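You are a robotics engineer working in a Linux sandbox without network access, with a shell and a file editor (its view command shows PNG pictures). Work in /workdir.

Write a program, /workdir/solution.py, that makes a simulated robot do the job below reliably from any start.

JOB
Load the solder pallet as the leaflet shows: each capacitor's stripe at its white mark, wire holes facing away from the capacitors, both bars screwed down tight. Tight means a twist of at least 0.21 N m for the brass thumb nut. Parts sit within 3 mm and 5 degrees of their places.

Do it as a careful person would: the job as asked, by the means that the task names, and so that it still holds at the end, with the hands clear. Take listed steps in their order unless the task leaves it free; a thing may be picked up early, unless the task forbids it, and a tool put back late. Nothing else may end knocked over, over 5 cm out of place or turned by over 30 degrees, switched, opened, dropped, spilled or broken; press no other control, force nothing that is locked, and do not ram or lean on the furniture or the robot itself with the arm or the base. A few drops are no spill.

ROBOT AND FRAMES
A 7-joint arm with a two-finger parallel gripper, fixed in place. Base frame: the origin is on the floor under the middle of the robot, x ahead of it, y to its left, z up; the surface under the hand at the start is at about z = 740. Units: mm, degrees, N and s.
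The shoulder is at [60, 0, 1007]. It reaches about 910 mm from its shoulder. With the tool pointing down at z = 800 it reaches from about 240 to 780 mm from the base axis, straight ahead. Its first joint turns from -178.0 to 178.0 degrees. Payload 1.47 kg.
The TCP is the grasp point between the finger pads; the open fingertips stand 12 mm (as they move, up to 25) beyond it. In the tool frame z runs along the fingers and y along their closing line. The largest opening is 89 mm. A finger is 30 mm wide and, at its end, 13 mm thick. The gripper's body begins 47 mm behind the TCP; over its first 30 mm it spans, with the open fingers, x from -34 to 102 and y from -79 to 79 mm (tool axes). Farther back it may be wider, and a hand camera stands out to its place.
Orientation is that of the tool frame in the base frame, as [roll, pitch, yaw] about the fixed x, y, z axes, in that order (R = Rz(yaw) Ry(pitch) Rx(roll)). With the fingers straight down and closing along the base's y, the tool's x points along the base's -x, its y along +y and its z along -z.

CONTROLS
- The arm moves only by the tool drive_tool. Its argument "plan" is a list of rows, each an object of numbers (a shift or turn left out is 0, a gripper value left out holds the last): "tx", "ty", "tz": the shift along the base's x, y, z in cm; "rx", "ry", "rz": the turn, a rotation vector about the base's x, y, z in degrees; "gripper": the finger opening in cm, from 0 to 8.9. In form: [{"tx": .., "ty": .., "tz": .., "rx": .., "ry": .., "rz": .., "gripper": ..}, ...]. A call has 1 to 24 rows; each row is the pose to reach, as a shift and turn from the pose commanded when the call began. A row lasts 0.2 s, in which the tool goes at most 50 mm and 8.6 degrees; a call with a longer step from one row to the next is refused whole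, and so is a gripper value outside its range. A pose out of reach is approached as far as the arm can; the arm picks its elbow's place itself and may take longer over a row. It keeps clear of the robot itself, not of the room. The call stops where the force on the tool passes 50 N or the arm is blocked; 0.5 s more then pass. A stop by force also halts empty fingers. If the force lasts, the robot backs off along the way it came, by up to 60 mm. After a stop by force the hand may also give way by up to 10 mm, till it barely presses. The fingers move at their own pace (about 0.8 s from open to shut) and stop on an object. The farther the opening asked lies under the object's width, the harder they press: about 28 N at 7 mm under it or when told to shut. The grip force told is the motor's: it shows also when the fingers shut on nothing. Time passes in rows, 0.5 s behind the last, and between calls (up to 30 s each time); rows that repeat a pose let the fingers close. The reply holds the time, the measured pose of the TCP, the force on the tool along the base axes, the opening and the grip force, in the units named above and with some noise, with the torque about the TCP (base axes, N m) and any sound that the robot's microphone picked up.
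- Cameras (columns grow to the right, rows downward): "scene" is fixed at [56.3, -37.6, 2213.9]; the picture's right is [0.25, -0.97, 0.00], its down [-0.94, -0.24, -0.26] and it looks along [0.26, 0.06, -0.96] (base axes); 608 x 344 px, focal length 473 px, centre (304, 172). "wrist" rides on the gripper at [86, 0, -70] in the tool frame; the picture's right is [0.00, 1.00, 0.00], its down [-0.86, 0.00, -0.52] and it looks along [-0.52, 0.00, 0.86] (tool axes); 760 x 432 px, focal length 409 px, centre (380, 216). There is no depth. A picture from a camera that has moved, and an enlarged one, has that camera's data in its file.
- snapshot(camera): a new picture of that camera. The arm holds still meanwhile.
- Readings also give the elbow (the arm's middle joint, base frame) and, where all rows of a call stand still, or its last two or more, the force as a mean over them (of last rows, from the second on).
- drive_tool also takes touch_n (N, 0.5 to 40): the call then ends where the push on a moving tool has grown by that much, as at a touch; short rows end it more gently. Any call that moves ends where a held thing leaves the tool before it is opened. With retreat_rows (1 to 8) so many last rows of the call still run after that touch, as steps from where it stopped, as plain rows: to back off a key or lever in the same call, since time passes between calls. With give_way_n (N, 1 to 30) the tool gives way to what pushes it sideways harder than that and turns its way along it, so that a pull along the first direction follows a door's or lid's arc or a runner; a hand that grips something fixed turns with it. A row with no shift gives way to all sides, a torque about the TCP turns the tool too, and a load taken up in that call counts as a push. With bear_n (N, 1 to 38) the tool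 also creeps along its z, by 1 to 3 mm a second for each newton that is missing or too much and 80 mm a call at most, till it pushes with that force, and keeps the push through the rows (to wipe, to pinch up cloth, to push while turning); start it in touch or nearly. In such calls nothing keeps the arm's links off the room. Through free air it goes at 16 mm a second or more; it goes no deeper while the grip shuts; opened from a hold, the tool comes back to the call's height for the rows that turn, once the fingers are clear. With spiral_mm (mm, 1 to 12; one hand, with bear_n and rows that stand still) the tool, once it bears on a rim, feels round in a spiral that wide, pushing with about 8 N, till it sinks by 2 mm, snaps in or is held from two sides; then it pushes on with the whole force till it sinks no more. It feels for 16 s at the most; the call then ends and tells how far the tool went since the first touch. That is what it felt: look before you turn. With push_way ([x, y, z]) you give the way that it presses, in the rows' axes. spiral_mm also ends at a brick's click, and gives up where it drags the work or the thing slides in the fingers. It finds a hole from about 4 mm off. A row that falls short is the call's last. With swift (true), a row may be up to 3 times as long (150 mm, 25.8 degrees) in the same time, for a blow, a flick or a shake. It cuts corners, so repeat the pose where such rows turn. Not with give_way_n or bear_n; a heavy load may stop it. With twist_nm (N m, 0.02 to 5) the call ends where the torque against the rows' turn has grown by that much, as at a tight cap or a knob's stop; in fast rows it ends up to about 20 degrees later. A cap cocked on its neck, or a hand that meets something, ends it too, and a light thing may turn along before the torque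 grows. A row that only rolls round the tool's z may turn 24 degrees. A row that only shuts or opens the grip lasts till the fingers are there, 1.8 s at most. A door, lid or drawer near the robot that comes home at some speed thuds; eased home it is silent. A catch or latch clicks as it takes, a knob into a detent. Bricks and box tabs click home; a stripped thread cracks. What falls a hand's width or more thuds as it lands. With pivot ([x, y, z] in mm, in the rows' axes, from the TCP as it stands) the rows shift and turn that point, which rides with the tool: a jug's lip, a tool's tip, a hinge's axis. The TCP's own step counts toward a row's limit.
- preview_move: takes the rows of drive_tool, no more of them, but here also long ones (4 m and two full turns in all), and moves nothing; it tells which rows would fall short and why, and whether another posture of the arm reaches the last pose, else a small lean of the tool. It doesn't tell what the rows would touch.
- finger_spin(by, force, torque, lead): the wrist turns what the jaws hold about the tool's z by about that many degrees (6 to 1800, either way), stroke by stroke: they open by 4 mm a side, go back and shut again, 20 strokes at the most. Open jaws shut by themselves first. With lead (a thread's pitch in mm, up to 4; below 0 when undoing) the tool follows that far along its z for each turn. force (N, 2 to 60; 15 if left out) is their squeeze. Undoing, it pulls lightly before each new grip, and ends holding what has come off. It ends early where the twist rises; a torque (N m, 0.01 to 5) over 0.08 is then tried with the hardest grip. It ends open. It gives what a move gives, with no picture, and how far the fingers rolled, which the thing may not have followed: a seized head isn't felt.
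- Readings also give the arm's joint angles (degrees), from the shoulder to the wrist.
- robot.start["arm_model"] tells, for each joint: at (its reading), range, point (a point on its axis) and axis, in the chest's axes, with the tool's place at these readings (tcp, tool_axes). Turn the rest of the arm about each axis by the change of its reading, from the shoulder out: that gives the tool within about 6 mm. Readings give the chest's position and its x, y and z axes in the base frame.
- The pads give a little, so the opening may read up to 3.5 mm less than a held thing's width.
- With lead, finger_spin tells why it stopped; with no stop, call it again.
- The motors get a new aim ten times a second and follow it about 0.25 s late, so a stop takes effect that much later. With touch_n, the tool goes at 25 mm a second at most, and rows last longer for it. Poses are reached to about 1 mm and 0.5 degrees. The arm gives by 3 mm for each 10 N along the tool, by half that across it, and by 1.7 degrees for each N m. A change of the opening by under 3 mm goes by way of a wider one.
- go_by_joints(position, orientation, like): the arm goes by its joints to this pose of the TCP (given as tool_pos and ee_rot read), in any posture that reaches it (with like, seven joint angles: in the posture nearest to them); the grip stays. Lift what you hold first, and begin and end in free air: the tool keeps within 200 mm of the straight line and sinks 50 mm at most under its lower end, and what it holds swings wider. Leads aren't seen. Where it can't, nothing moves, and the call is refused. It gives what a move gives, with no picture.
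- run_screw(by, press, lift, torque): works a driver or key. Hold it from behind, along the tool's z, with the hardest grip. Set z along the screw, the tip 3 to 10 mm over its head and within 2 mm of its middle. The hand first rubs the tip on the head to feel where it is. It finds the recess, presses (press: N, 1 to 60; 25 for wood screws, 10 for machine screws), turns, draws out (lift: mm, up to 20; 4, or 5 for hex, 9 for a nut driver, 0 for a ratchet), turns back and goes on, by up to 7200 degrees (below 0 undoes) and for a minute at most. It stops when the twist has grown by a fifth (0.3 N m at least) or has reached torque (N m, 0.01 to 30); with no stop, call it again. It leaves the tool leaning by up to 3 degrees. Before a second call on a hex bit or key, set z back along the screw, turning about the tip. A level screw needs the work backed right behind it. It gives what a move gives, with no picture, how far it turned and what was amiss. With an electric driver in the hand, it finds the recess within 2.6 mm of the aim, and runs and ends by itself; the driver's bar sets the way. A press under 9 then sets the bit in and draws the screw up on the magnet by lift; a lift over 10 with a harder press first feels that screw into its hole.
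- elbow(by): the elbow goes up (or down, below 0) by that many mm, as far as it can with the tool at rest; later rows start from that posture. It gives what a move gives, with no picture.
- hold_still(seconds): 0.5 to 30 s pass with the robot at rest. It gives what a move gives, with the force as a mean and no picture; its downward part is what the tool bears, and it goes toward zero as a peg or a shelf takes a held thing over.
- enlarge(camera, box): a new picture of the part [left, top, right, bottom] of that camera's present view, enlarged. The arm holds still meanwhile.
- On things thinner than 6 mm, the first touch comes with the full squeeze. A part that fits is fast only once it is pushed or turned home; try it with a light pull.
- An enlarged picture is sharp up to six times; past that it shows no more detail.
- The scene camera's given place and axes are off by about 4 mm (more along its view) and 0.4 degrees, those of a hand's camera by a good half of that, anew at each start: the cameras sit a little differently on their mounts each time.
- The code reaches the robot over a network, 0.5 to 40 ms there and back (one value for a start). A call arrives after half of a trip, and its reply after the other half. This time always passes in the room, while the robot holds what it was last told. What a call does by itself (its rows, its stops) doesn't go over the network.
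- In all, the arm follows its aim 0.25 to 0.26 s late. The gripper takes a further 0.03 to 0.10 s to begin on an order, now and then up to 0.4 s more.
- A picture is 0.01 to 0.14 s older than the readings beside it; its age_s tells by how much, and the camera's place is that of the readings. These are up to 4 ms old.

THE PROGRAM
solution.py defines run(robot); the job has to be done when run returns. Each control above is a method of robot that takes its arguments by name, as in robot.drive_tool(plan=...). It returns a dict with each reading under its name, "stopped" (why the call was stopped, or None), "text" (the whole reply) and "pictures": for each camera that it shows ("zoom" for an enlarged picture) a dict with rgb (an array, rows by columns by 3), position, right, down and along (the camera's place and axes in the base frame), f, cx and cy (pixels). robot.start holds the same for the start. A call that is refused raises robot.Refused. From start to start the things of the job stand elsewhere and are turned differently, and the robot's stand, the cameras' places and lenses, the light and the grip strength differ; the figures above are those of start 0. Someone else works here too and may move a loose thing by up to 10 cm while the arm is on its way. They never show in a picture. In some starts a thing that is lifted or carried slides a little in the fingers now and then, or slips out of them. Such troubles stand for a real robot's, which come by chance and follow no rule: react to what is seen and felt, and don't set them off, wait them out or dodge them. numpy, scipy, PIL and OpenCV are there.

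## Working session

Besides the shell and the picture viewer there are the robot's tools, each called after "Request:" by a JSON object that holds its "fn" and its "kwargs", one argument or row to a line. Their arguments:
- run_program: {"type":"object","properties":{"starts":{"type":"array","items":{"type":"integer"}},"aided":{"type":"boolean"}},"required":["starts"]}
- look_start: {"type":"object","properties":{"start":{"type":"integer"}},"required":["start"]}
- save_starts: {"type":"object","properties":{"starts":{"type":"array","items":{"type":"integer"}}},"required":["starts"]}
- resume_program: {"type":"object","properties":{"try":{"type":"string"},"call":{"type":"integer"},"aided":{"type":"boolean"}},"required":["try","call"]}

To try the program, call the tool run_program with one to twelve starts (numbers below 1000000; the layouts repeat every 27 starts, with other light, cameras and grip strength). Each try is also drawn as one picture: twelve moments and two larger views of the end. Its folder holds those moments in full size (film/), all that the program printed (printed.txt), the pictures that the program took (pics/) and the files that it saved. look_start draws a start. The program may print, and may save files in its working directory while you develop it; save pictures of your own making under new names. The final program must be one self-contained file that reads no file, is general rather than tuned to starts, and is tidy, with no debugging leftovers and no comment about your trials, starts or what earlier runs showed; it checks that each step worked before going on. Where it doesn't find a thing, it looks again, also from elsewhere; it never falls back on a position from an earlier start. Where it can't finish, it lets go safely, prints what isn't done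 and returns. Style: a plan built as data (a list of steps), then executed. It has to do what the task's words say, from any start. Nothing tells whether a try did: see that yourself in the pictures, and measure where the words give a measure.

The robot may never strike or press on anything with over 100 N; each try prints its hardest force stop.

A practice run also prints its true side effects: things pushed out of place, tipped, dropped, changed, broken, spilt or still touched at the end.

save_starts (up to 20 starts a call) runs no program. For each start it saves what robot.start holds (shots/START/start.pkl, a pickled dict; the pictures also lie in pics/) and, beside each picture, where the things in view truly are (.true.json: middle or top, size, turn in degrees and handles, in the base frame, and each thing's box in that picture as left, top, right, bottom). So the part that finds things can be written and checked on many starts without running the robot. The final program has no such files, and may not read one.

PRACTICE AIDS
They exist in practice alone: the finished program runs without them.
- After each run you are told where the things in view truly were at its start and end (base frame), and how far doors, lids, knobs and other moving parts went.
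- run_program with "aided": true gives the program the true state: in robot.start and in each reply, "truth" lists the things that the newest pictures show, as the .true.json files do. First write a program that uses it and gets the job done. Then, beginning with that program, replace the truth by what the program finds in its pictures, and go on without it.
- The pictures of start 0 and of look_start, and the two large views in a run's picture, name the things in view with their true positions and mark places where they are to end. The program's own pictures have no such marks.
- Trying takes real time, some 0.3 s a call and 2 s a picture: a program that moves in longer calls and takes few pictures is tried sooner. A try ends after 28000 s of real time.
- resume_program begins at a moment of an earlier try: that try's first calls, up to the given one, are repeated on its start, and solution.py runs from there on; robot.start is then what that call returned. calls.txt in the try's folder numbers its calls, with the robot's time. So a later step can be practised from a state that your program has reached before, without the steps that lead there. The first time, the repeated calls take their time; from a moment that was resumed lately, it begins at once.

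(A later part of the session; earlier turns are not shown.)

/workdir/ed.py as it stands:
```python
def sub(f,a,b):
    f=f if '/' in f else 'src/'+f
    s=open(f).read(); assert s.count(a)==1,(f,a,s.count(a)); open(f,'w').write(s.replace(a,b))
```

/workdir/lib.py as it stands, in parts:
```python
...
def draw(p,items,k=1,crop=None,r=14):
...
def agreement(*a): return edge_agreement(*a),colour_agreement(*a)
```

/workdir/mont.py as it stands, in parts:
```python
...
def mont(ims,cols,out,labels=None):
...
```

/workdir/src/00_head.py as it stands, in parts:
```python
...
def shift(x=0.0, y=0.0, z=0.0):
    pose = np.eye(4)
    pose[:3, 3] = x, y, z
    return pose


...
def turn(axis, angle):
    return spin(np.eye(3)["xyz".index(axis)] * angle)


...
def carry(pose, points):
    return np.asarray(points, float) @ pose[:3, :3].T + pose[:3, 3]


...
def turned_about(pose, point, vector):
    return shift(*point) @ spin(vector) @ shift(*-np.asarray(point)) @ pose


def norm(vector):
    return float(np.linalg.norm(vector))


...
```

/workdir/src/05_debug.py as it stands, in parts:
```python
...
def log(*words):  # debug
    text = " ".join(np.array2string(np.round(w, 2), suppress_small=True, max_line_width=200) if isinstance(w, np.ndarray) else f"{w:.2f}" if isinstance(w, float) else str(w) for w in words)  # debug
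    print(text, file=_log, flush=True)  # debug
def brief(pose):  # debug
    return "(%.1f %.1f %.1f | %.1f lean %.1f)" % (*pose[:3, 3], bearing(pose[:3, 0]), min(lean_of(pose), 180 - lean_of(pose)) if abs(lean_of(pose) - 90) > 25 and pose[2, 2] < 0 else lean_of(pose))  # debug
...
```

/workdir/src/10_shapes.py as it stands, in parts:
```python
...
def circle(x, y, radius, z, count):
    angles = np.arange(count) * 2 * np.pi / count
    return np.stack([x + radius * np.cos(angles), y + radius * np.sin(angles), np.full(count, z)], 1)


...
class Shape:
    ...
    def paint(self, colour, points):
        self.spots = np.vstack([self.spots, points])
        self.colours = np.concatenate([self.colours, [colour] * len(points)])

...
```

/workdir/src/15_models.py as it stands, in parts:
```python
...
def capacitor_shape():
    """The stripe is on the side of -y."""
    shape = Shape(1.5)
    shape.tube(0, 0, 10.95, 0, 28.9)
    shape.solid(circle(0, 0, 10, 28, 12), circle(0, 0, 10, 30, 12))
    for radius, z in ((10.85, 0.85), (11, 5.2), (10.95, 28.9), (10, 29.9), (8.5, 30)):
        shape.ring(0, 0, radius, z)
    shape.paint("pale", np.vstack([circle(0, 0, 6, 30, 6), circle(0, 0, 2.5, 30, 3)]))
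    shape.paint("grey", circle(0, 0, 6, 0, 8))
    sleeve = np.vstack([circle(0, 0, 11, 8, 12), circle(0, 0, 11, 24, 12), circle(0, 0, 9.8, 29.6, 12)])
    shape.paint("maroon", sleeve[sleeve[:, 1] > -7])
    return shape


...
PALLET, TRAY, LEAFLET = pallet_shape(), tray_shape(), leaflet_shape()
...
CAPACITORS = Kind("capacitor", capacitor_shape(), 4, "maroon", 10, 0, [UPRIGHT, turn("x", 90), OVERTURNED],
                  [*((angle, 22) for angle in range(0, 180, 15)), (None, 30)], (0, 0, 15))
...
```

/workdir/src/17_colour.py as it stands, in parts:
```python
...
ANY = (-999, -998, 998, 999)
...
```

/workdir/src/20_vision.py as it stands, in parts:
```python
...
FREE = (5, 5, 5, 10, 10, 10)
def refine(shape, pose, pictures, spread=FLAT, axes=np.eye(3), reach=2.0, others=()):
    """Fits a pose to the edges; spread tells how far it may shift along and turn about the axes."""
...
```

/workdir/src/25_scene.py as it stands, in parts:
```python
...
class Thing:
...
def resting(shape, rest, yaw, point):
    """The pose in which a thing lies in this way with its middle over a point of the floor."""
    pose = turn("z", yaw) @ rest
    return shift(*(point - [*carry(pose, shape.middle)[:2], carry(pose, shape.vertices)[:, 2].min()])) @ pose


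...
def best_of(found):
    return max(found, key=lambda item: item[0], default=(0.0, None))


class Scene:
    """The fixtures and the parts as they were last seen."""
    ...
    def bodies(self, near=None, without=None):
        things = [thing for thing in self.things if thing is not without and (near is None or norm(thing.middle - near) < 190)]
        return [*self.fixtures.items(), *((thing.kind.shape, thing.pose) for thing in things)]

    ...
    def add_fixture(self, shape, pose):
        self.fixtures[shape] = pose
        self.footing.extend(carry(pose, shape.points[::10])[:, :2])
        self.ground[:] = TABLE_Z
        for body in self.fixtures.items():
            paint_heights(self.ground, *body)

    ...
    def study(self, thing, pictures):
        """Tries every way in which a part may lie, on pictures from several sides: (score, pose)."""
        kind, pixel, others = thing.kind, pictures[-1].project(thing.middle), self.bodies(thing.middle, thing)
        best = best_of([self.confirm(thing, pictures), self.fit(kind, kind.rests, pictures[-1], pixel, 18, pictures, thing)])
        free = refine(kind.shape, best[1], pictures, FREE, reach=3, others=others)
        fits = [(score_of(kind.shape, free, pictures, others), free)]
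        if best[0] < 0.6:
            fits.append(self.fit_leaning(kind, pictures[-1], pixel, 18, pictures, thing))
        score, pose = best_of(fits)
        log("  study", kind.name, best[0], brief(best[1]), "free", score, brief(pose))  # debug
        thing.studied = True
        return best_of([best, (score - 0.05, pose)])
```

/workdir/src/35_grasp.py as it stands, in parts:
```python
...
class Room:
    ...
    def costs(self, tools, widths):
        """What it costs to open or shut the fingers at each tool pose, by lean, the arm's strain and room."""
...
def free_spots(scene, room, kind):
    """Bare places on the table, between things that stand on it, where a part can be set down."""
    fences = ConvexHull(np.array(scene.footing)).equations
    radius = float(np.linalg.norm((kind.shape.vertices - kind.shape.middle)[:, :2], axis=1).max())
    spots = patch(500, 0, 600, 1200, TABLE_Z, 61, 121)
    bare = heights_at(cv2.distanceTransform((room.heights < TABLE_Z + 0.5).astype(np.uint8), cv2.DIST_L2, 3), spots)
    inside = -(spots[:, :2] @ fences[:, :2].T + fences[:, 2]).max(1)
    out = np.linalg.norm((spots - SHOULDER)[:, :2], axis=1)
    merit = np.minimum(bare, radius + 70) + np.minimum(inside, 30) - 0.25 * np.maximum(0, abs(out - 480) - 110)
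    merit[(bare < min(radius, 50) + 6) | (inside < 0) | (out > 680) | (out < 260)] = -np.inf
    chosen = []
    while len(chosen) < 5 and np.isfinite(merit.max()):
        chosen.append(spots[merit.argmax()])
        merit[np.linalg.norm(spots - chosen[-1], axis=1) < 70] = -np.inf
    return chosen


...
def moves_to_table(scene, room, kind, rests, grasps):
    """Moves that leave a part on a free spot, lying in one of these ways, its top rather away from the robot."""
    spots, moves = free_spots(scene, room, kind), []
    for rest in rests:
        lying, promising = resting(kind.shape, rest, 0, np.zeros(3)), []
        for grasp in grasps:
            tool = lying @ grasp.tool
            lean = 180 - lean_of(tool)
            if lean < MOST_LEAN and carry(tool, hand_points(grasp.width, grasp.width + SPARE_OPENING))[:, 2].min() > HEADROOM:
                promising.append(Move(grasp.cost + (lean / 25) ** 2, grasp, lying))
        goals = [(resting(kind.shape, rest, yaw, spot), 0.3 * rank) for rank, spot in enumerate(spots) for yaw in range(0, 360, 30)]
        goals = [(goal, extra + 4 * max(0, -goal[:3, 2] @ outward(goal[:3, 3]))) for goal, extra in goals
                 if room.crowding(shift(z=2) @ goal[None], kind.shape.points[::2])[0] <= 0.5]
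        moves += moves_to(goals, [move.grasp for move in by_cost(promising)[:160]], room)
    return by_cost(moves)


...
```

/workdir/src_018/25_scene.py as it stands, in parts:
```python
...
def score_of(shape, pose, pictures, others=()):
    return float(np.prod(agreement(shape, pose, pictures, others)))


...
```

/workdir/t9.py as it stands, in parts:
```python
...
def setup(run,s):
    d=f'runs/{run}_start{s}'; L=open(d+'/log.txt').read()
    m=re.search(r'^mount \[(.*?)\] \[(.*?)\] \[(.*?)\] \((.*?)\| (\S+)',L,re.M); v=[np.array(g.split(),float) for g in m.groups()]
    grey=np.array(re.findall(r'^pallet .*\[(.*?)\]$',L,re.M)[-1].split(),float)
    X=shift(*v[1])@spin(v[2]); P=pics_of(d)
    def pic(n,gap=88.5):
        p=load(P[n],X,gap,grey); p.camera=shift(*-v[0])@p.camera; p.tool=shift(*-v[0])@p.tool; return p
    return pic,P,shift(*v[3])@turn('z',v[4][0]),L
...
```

```bash
cd /workdir; export OMP_NUM_THREADS=1 OPENBLAS_NUM_THREADS=1
python - <<'E'
from ed import sub
f='35_grasp.py'
sub(f,'''    """Bare places on the table, between things that stand on it, where a part can be set down."""''','''    """Bare places on the table, well between things that stand on it, for a part to be set down: (spot, cost)."""''')
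sub(f,'''    merit = np.minimum(bare, radius + 70) + np.minimum(inside, 30) - 0.25 * np.maximum(0, abs(out - 480) - 110)
    merit[(bare < min(radius, 50) + 6) | (inside < 0) | (out > 680) | (out < 260)] = -np.inf
    chosen = []
    while len(chosen) < 5 and np.isfinite(merit.max()):
        chosen.append(spots[merit.argmax()])
        merit[np.linalg.norm(spots - chosen[-1], axis=1) < 70] = -np.inf
    return chosen
''','''    costs = (np.interp(bare - radius, (-25, 10, 60), (3, 1, 0)) + np.interp(inside, (10, 50, 100), (8, 2, 0))
             + (abs(out - 480) / 170) ** 2)
    costs[(bare < min(radius, 50) + 6) | (inside < 10) | (out > 680) | (out < 260)] = np.inf
    chosen = []
    while len(chosen) < 5 and np.isfinite(costs.min()):
        chosen.append((spots[costs.argmin()], costs.min()))
        costs[np.linalg.norm(spots - chosen[-1][0], axis=1) < 70] = np.inf
    return [(spot, cost - chosen[0][1]) for spot, cost in chosen]
''')
sub(f,'''[(resting(kind.shape, rest, yaw, spot), 0.3 * rank) for rank, spot in enumerate(spots) for yaw in range(0, 360, 30)]''','''[(resting(kind.shape, rest, yaw, spot), cost) for spot, cost in spots for yaw in range(0, 360, 30)]''')
f='15_models.py'
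sub(f,'''    shape.paint("pale", np.vstack([circle(0, 0, 6, 30, 6), circle(0, 0, 2.5, 30, 3)]))
    shape.paint("grey", circle(0, 0, 6, 0, 8))
    sleeve = np.vstack([circle(0, 0, 11, 8, 12), circle(0, 0, 11, 24, 12), circle(0, 0, 9.8, 29.6, 12)])
''','''    shape.paint("pale", circle(0, 0, 2.5, 30, 3))
    shape.paint("metal", circle(0, 0, 6, 30, 8))
    sleeve = np.vstack([circle(0, 0, 6, 0, 8), circle(0, 0, 11, 8, 12), circle(0, 0, 11, 24, 12), circle(0, 0, 9.8, 29.6, 12)])
''')
sub('17_colour.py','''    "dark":''','''    "metal": (ANY, (-2, -1, 0.17, 0.25), (0.5, 0.8, 98, 99)),
    "dark":''')
sub('25_scene.py','''        score, pose = best_of(fits)
        log("  study"''','''        found = best_of(fits)[1]
        for axis in found[:3, :3].T:
            pose = turned_about(found, carry(found, kind.shape.middle), 180 * axis)
            pose = refine(kind.shape, pose, pictures, FREE, others=others)
            fits.append((score_of(kind.shape, pose, pictures, others), pose))
        score, pose = best_of(fits)
        log("  study"''')
E
cat > t16.py <<'E'
from t9 import *
import lib
lib.log=lambda *a:None
ims=[]
for run,s,ns,start in (('019',76,(412,414,417),(589.5,121.9,751,-143.3)),('019',76,(423,425,429),(598.5,142.7,751,-51)),('019',76,(442,444,447),None),('019',76,(460,463,466),(587,124,751,-143)),('019',76,(490,492,494),(375,-475,751,90)),('018',49,(375,379,383),(583.3,122.6,750.9,-161.6)))[int(sys.argv[1])::2]:
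    pic,P,pal,L=setup(run,s)
    sc=Scene(); sc.add_fixture(PALLET,pal)
    m=re.findall(r'fixture True \S+ \((.*?)\| (\S+)',L)[-1]; sc.add_fixture(TRAY,shift(*map(float,m[0].split()))@turn('z',float(m[1])))
    ps=[pic(ns[0],60),pic(ns[1]),pic(ns[2])]
    th=Thing(CAPACITORS,shift(*start[:3])@turn('z',start[3])@turn('x',90) if start else shift(575.9,138.9,740),.3); sc.things.append(th)
    t=time.time(); s,T=sc.study(th,ps); print(ns,round(s,2),brief(T),carry(T,CAPACITORS.shape.middle).round(1),'%.0fs'%(time.time()-t),[np.round(agreement(CAPACITORS.shape,T,[p],sc.bodies(T[:3,3],th)),2) for p in ps])
    ims+=[cv2.resize(draw(p,[(CAPACITORS.shape,T)],2,70,r=24),(400,400)) for p in ps]
mont(ims,3,f'view/a{sys.argv[1]}.png')
E
python t16.py 0 & python t16.py 1; wait; python -c "
import cv2,numpy as np; cv2.imwrite('view/a.png',cv2.resize(np.hstack([cv2.imread('view/a0.png'),cv2.imread('view/a1.png')]),None,fx=.7,fy=.7,interpolation=cv2.INTER_AREA))"
```

```text
(423, 425, 429) 0.43 (570.7 148.3 750.5 | 36.5 lean 71.4) [579.6 136.8 755.4] 6s [array([0.84, 0.76]), array([0.86, 0.5 ]), array([0.78, 0.53])]
(460, 463, 466) 0.23 (588.4 140.8 771.1 | -62.9 lean 26.3) [581.8 139.  757.3] 7s [array([0.55, 0.8 ]), array([0.31, 0.48]), array([0.48, 0.67])]
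(375, 379, 383) 0.45 (570.3 148.7 750.7 | 38.4 lean 72.2) [579.5 137.2 755.4] 7s [array([0.81, 0.63]), array([0.82, 0.6 ]), array([0.82, 0.62])]
(412, 414, 417) 0.25 (581.9 138.2 772.5 | 119.9 lean 10.0) [579.2 137.8 757.3] 6s [array([0.57, 0.81]), array([0.42, 0.67]), array([0.4 , 0.48])]
(442, 444, 447) 0.39 (570.7 148.5 750.6 | 37.7 lean 71.5) [579.7 136.9 755.5] 8s [array([0.84, 0.62]), array([0.72, 0.36]), array([0.87, 0.6 ])]
(490, 492, 494) 0.4 (375.0 -475.1 751.0 | 89.9 lean 90.0) [ 390.5 -475.2  751. ] 7s [array([0.71, 0.42]), array([0.74, 0.64]), array([0.77, 0.55])]
```

View /workdir/view/a.png

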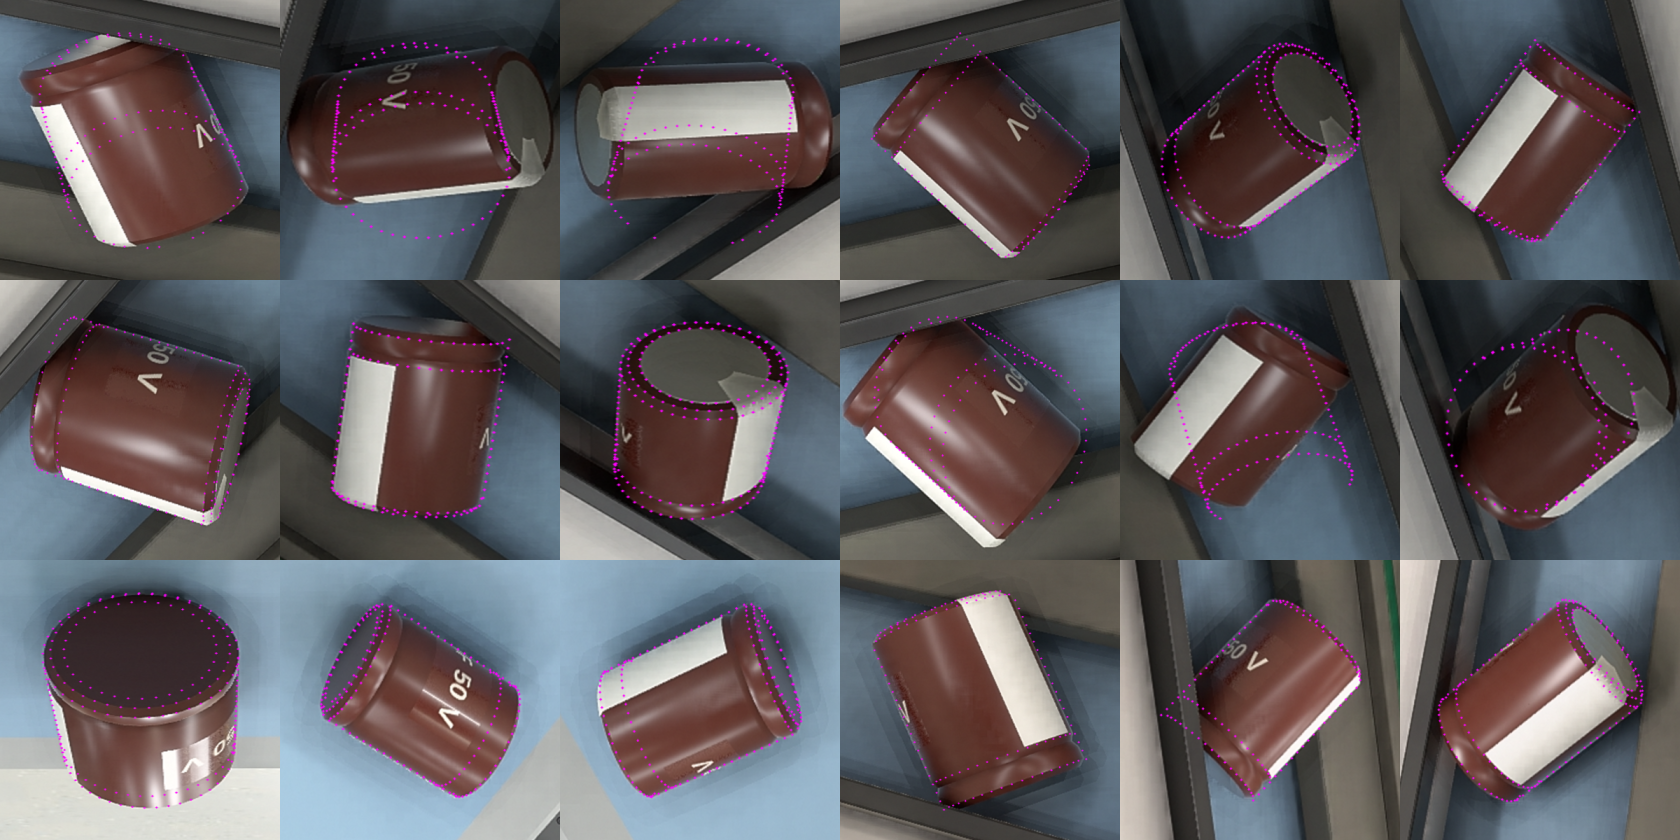

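```bash
cd /workdir && wc -l src/*.py && ls
```

```text
    96 src/00_head.py
    16 src/05_debug.py
   114 src/10_shapes.py
   171 src/15_models.py
    29 src/17_colour.py
   264 src/20_vision.py
   274 src/25_scene.py
   173 src/30_arm.py
    54 src/32_eye.py
   177 src/35_grasp.py
    78 src/40_pilot.py
   145 src/42_scout.py
   162 src/44_hand.py
   176 src/46_work.py
    50 src/50_plan.py
  1979 total
ba.py
ba2.py
ba3.py
base.py
build.py
cal.pkl
cal2.pkl
caps.pkl
chk.py
col.pkl
d1.py
d2.py
d3.py
dims.py
ed.py
g1.py
lib.py
ll.py
lv.py
mon.log
mon.sh
mont.py
o1.txt
off.py
pics
rl.py
runs
shots
solution.py
src
src_018
src_019
start0
t1.py
t10.py
t11.py
t12.py
t13.py
t14.py
t15.py
t16.py
t17.py
t18.py
t19.py
t2.py
t20.py
t21.py
t22.py
t23.py
t3.py
t4.py
t5.py
t6.py
t7.py
t8.py
t9.py
view
x1.py
x2.py
x3.py
x4.py
```

```bash
cd /workdir && cat src/25_scene.py
```

```text
# ---------------------------------------------------------------- what lies where

SURE, LIKELY, FAINT = 0.45, 0.27, 0.14  # of a score
FIRM = 0.52  # of the edges' agreement
MAP_CORNER, MAP_SIZE = np.array([50, -850]), (1100, 1700)


class Thing:
    def __init__(self, kind, pose, score):
        self.kind, self.pose, self.score = kind, pose, score
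        self.seated = self.studied = self.laid = False  # laid: set down on its side on purpose
        self.failures, self.tried = 0, []  # the tool poses from which it was to be taken

    @property
    def middle(self):
        return carry(self.pose, self.kind.shape.middle)


def paint_heights(heights, shape, pose, up_to=np.inf):
    """Raises a map of heights (1 mm cells) to the upper side of a thing, or of its lower solids."""
    for solid, planes in zip(shape.solids, shape.planes):
        if solid[:, 2].max() > up_to:
            continue
        cells = carry(pose, solid)[:, :2] - MAP_CORNER
        low, high = (np.clip(corner, 0, MAP_SIZE).astype(int) for corner in (cells.min(0), cells.max(0) + 2))
        x, y = np.mgrid[low[0]:high[0], low[1]:high[1]] + MAP_CORNER[:, None, None]
        top, bottom = np.full(x.shape, 2000.0), np.zeros(x.shape)
        for a, b, c, d in planes @ inverse(pose):
            level = (0.4 - d - a * x - b * y) / (c if abs(c) > 1e-6 else 1e-6)
            top, bottom = (np.minimum(top, level), bottom) if c >= -1e-6 else (top, np.maximum(bottom, level))
        region = heights[low[0]:high[0], low[1]:high[1]]
        np.maximum(region, np.where(top >= bottom, top - 0.4, 0), out=region, casting="unsafe")


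def heights_at(heights, points):
    cells = np.rint(np.asarray(points)[..., :2] - MAP_CORNER).astype(int).clip(0, np.array(MAP_SIZE) - 1)
    return heights[cells[..., 0], cells[..., 1]]


def resting(shape, rest, yaw, point):
    """The pose in which a thing lies in this way with its middle over a point of the floor."""
    pose = turn("z", yaw) @ rest
    return shift(*(point - [*carry(pose, shape.middle)[:2], carry(pose, shape.vertices)[:, 2].min()])) @ pose


def is_over(shape, pose, point):
    """Whether a point is over a fixture that stands at this pose."""
    return (abs(carry(inverse(pose), point)[:2]) < shape.vertices.max(0)[:2]).all()


def best_of(found):
    return max(found, key=lambda item: item[0], default=(0.0, None))


class Scene:
    """The fixtures and the parts as they were last seen."""

    def __init__(self):
        self.fixtures = {}
        self.things = []
        self.footing = []  # points that are known to lie over the table
        self.mirages = []  # kinds and places of what turned out to be nothing
        self.ground = np.full(MAP_SIZE, TABLE_Z, np.float32)

    def of_kind(self, kind):
        return [thing for thing in self.things if thing.kind is kind]

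    def bodies(self, near=None, without=None):
        things = [thing for thing in self.things if thing is not without and (near is None or norm(thing.middle - near) < 190)]
        return [*self.fixtures.items(), *((thing.kind.shape, thing.pose) for thing in things)]

    def heights(self, without=None):
        heights = self.ground.copy()
        for shape, pose in self.bodies(without=without)[len(self.fixtures):]:
            paint_heights(heights, shape, pose)
        return heights

    def add_fixture(self, shape, pose):
        self.fixtures[shape] = pose
        self.footing.extend(carry(pose, shape.points[::10])[:, :2])
        self.ground[:] = TABLE_Z
        for body in self.fixtures.items():
            paint_heights(self.ground, *body)

    def find_fixture(self, shape, pictures, yaws):
        """The best fit of a large thing anywhere in the pictures: (score, pose)."""
        others, found, fits = [body for body in self.fixtures.items() if body[0] is not shape], [], []
        for picture in pictures:
            for column in (0.25, 0.5, 0.75):
                middle = picture.on_level(np.array(picture.rgb.shape[1::-1]) * [column, 0.45], TABLE_Z)
                poses = [shift(*middle) @ turn("z", yaw) for yaw in yaws]
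                found += [(*item, picture) for item in search(shape, poses, picture, 150, 3.5, others)]
        for _, pose, picture in sorted(found, key=lambda item: -item[0])[:8]:
            for radius, grain in ((50, 3), (12, 1.5)):
                poses = [pose @ turn("z", step * grain / 2) for step in range(-3, 4)]
                pose = best_of([(-9, pose), *search(shape, poses, picture, radius, grain, others)])[1]
            pose = refine(shape, pose, pictures, reach=4, others=others)
            taken = np.vstack([SHOULDER, *(carry(other, body.spots) for body, other in others)]) * [1, 1, 0]
            if not shape.hides(carry(inverse(pose), taken), np.array([0, 0, 1e5])).any():
                fits.append((score_of(shape, pose, pictures, others), pose))
        return best_of(fits)

    def floors_near(self, point, radius):
        """The heights of the larger level surfaces round a point."""
        levels = np.rint(heights_at(self.ground, point + patch(0, 0, 2 * radius, 2 * radius, 0, 9, 9)))
        floors = [float(level) for level in np.unique(levels) if (levels == level).mean() > 0.15 and level < TABLE_Z + 14]
        return [floor for floor in floors if not any(0 < other - floor < 3 for other in floors)] or [TABLE_Z]

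    def fit(self, kind, rests, picture, pixel, radius, pictures, without=None):
        """The best fit of a part that shows near a pixel and lies in one of these ways: (score, pose)."""
        shape, fits = kind.shape, []
        point = picture.on_level(pixel, TABLE_Z + 20)
        others = self.bodies(point, without)
        step = 280 / np.linalg.norm(shape.vertices - shape.middle, axis=1).max()
        for floor in self.floors_near(point, 18):
            spot = picture.on_level(pixel, floor + 1.4 * shape.middle[2]) * [1, 1, 0] + floor * UP
            for rest in rests:
                period = kind.period if abs(rest[2, 2]) > 0.5 else 360
                poses = [resting(shape, rest, yaw, spot) for yaw in np.arange(0, period or 1, step)]
                for _, pose in search(shape, poses, picture, radius, 1.3, others, keep=3):
                    pose = refine(shape, pose, pictures, reach=2.5, others=others)
                    afloat = abs(np.median(heights_at(self.ground, carry(pose, shape.points))) - floor) > 3
                    in_view = max(np.mean(picture.shows(carry(pose, shape.spots), others)) for picture in pictures)
                    fits.append((score_of(shape, pose, pictures, others) * (0.8 if afloat else 1) * min(1, in_view / 0.6), pose))
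        return best_of(fits)

    def identify(self, kind, picture, pixel, radius, pictures, without=None):
        """Fits a part upright, and failing that lying or leaning."""
        best = self.fit(kind, kind.rests[:1], picture, pixel, radius, pictures, without)
        if best[0] < SURE:
            score, pose = self.fit(kind, kind.rests[1:], picture, pixel, radius, pictures, without)
            best = best_of([best, (0.85 * score, pose)])
        return best

    def blobs(self, kind, pictures):
        """Patches of a kind's colour that belong to nothing known, the plainest first: (picture, pixel)."""
        found = []
        for picture in pictures:
            size = np.array(picture.rgb.shape[1::-1])
            sigma = 0.6 * kind.blob * picture.scale(picture.on_level(size / 2, TABLE_Z + 20))
            like = likeness(picture.rgb, kind.colour, picture.grey) * picture.clear_of(self.bodies())
            cell = int(sigma / 4) + 1
            like = cv2.blur(like, (cell, cell))[::cell, ::cell]
            heat = cv2.GaussianBlur(like, (0, 0), sigma / cell) - 0.8 * cv2.GaussianBlur(like, (0, 0), 2.5 * sigma / cell)
            for row, column in np.argwhere((heat >= cv2.dilate(heat, np.ones((11, 11)))) & (heat > 0.06)):
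                pixel = np.array([column, row]) * cell
                point = picture.on_level(pixel, TABLE_Z + 20)
                if point[0] > 130 and norm(point - SHOULDER) < 1000:
                    whole = picture.shows(point + circle(0, 0, kind.blob + 18, 0, 8)).mean()
                    found.append((heat[row, column] * whole ** 2, picture, pixel))
        return [item[1:] for item in sorted(found, key=lambda item: -item[0])]

    def add(self, thing):
        """Notes a part, unless a better known one fills that room already."""
        rivals = [other for other in self.things if norm(other.middle - thing.middle) < (40 if other.kind is thing.kind is BOARDS else 11)]
        if not any(other.seated or other.score >= thing.score for other in rivals):
            self.things = [other for other in self.things if other not in rivals] + [thing]
            if thing.score >= SURE:
                self.footing.extend(carry(thing.pose, thing.kind.shape.points[::10])[:, :2])

    def detect(self, kind, pictures, least=LIKELY, tries=8):
        """Adds the parts of a kind that the pictures show, till all are accounted for."""
        reach = 130 if kind is BARS else kind.blob + 4
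        for picture, pixel in self.blobs(kind, pictures):
            if tries == 0 or sum(thing.seated or thing.score >= SURE for thing in self.of_kind(kind)) >= kind.count:
                break
            point = picture.on_level(pixel, TABLE_Z + 20)
            mistaken = sum(other is kind and norm(place - point) < 20 for other, place in self.mirages) > 1
            known = kind is BOARDS and any(thing.score >= SURE and norm(thing.middle - point) < 65 for thing in self.of_kind(kind))
            if picture.clear_of(self.bodies())[pixel[1], pixel[0]] and not mistaken and not known:
                showing = [other for other in pictures if other is picture or other.shows(point[None])[0]]
                score, pose = self.identify(kind, picture, pixel, reach, showing)
                log("  blob", kind.name, point[:2].round(), score, brief(pose) if pose is not None else "")  # debug
                if score >= least:
                    self.add(Thing(kind, pose, score))
                tries -= score < SURE
        for thing in sorted(self.of_kind(kind), key=lambda thing: -thing.score - thing.seated)[kind.count:]:
            self.things.remove(thing)

    def update(self, pictures):
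        """Forgets the loose parts that are no longer where they were, and looks for all that are missing."""
        for thing in [thing for thing in self.things if not thing.seated]:
            shape, others = thing.kind.shape, self.bodies(thing.middle, thing)
            showing = [picture for picture in pictures if picture.shows(carry(thing.pose, shape.spots), others).mean() > 0.8]
            if showing:
                pose = refine(shape, thing.pose, showing, others=others)
                if score_of(shape, pose, showing, others) < max(0.7 * LIKELY, 0.5 * thing.score):
                    log("  gone", thing.kind.name, brief(thing.pose))  # debug
                    self.things.remove(thing)
        for kind in KINDS:
            if len(self.of_kind(kind)) < kind.count:
                self.detect(kind, pictures)

    def follow(self, shape, pictures):
        """Finds the pallet or the tray anew if it has been shifted, and takes along what is on it."""
        old = self.fixtures[shape]
        loads = [thing for thing in self.things if is_over(shape, old, thing.middle)]

        def loads_at(pose):
            return [(thing.kind.shape, pose @ inverse(old) @ thing.pose) for thing in loads]

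        def fitted(pose, reach):
            pose = refine(shape, pose, showing, reach=reach, others=loads_at(pose))
            return edge_agreement(shape, pose, showing, loads_at(pose)), pose

        showing = [picture for picture in pictures if len(picture.edges_of(shape, old, loads_at(old))[0]) > 200]
        if not showing:
            return
        edges, pose = fitted(old, 2)
        log("  follow", shape is PALLET, edges, (pose - old)[:2, 3], turn_between(old, pose)[2])  # debug
        if edges < FIRM:
            turns = [old @ turn("z", angle) for angle in np.arange(-15, 15.1, 1.5)]
            edges, pose = best_of(fitted(fitted(start, 4)[1], 2) for picture, radius in product(showing, (15, 110))
                                  for _, start in search(shape, turns, picture, radius, 2, keep=2))
            log("  FOLLOW", edges, pose is not None and ((pose - old)[:2, 3], turn_between(old, pose)[2]))  # debug
        if edges >= FIRM and abs(carry(pose, shape.vertices) - carry(old, shape.vertices)).max() > 1.5:
            for thing in loads:
                thing.pose = pose @ inverse(old) @ thing.pose
            self.add_fixture(shape, pose)

    def confirm(self, thing, pictures):
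        """Fits a part closely round its known pose, either way round if its sides differ little: (score, pose)."""
        shape, others, fits = thing.kind.shape, self.bodies(thing.middle, thing), []
        for flip in (0, 180) if thing.kind is TERMINALS else (0,):
            pose = turned_about(thing.pose, thing.middle, flip * UP)
            turns = [turned_about(pose, thing.middle, angle * UP) for angle in ((0, -4, 4, -9, 9) if thing.kind.period else (0,))]
            for start in (pose, *(found for _, found in search(shape, turns, pictures[0], 7, 0.7, others))):
                fitted = refine(shape, refine(shape, start, pictures, others=others), pictures, reach=1.0, others=others)
                fits.append((score_of(shape, fitted, pictures, others), fitted))
        return best_of(fits)

    def fit_leaning(self, kind, picture, pixel, radius, pictures, without=None):
        """The best fit of a part that lies in any way at all on what is under it: (score, pose)."""
        shape, heights, fits = kind.shape, self.heights(without), []
        point = picture.on_level(pixel, TABLE_Z + 25)
        others = self.bodies(point, without)

        def laid(pose):
            for _ in range(3):
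                points = carry(pose, shape.points)
                level = carry(pose, shape.middle)[2] + (heights_at(heights, points) - points[:, 2]).clip(None, 15).max()
                pose = shift(*picture.on_level(picture.project(carry(pose, shape.middle)), level) - carry(pose, shape.middle)) @ pose
            return pose

        starts = [shift(*point) @ turn("z", yaw) @ turn("x", lean) @ turn("z", roll) @ shift(*-shape.middle)
                  for lean in (range(10, 180, 20) if kind.shape.points.max() < 50 else (4, 10, 20))
                  for yaw in np.linspace(0, 360, int(4 + 16 * np.sin(np.radians(lean))), endpoint=False)
                  for roll in np.arange(0, kind.period or 1, 22.5)]
        for _, pose in search(shape, [laid(pose) for pose in starts], picture, radius, 1.5, others, keep=14):
            pose = laid(pose)
            for reach in (5, 2.5, 1.2):
                pose = refine(shape, pose, pictures, FREE, reach=reach, others=others)
            fits.append((score_of(shape, pose, pictures, others), pose))
        return best_of(fits)

    def study(self, thing, pictures):
        """Tries every way in which a part may lie, on pictures from several sides: (score, pose)."""
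        kind, pixel, others = thing.kind, pictures[-1].project(thing.middle), self.bodies(thing.middle, thing)
        best = best_of([self.confirm(thing, pictures), self.fit(kind, kind.rests, pictures[-1], pixel, 18, pictures, thing)])
        free = refine(kind.shape, best[1], pictures, FREE, reach=3, others=others)
        fits = [(score_of(kind.shape, free, pictures, others), free)]
        if best[0] < 0.6:
            fits.append(self.fit_leaning(kind, pictures[-1], pixel, 18, pictures, thing))
        found = best_of(fits)[1]
        for axis in found[:3, :3].T:
            pose = turned_about(found, carry(found, kind.shape.middle), 180 * axis)
            pose = refine(kind.shape, pose, pictures, FREE, others=others)
            fits.append((score_of(kind.shape, pose, pictures, others), pose))
        score, pose = best_of(fits)
        log("  study", kind.name, best[0], brief(best[1]), "free", score, brief(pose))  # debug
        thing.studied = True
        return best_of([best, (score - 0.05, pose)])
```

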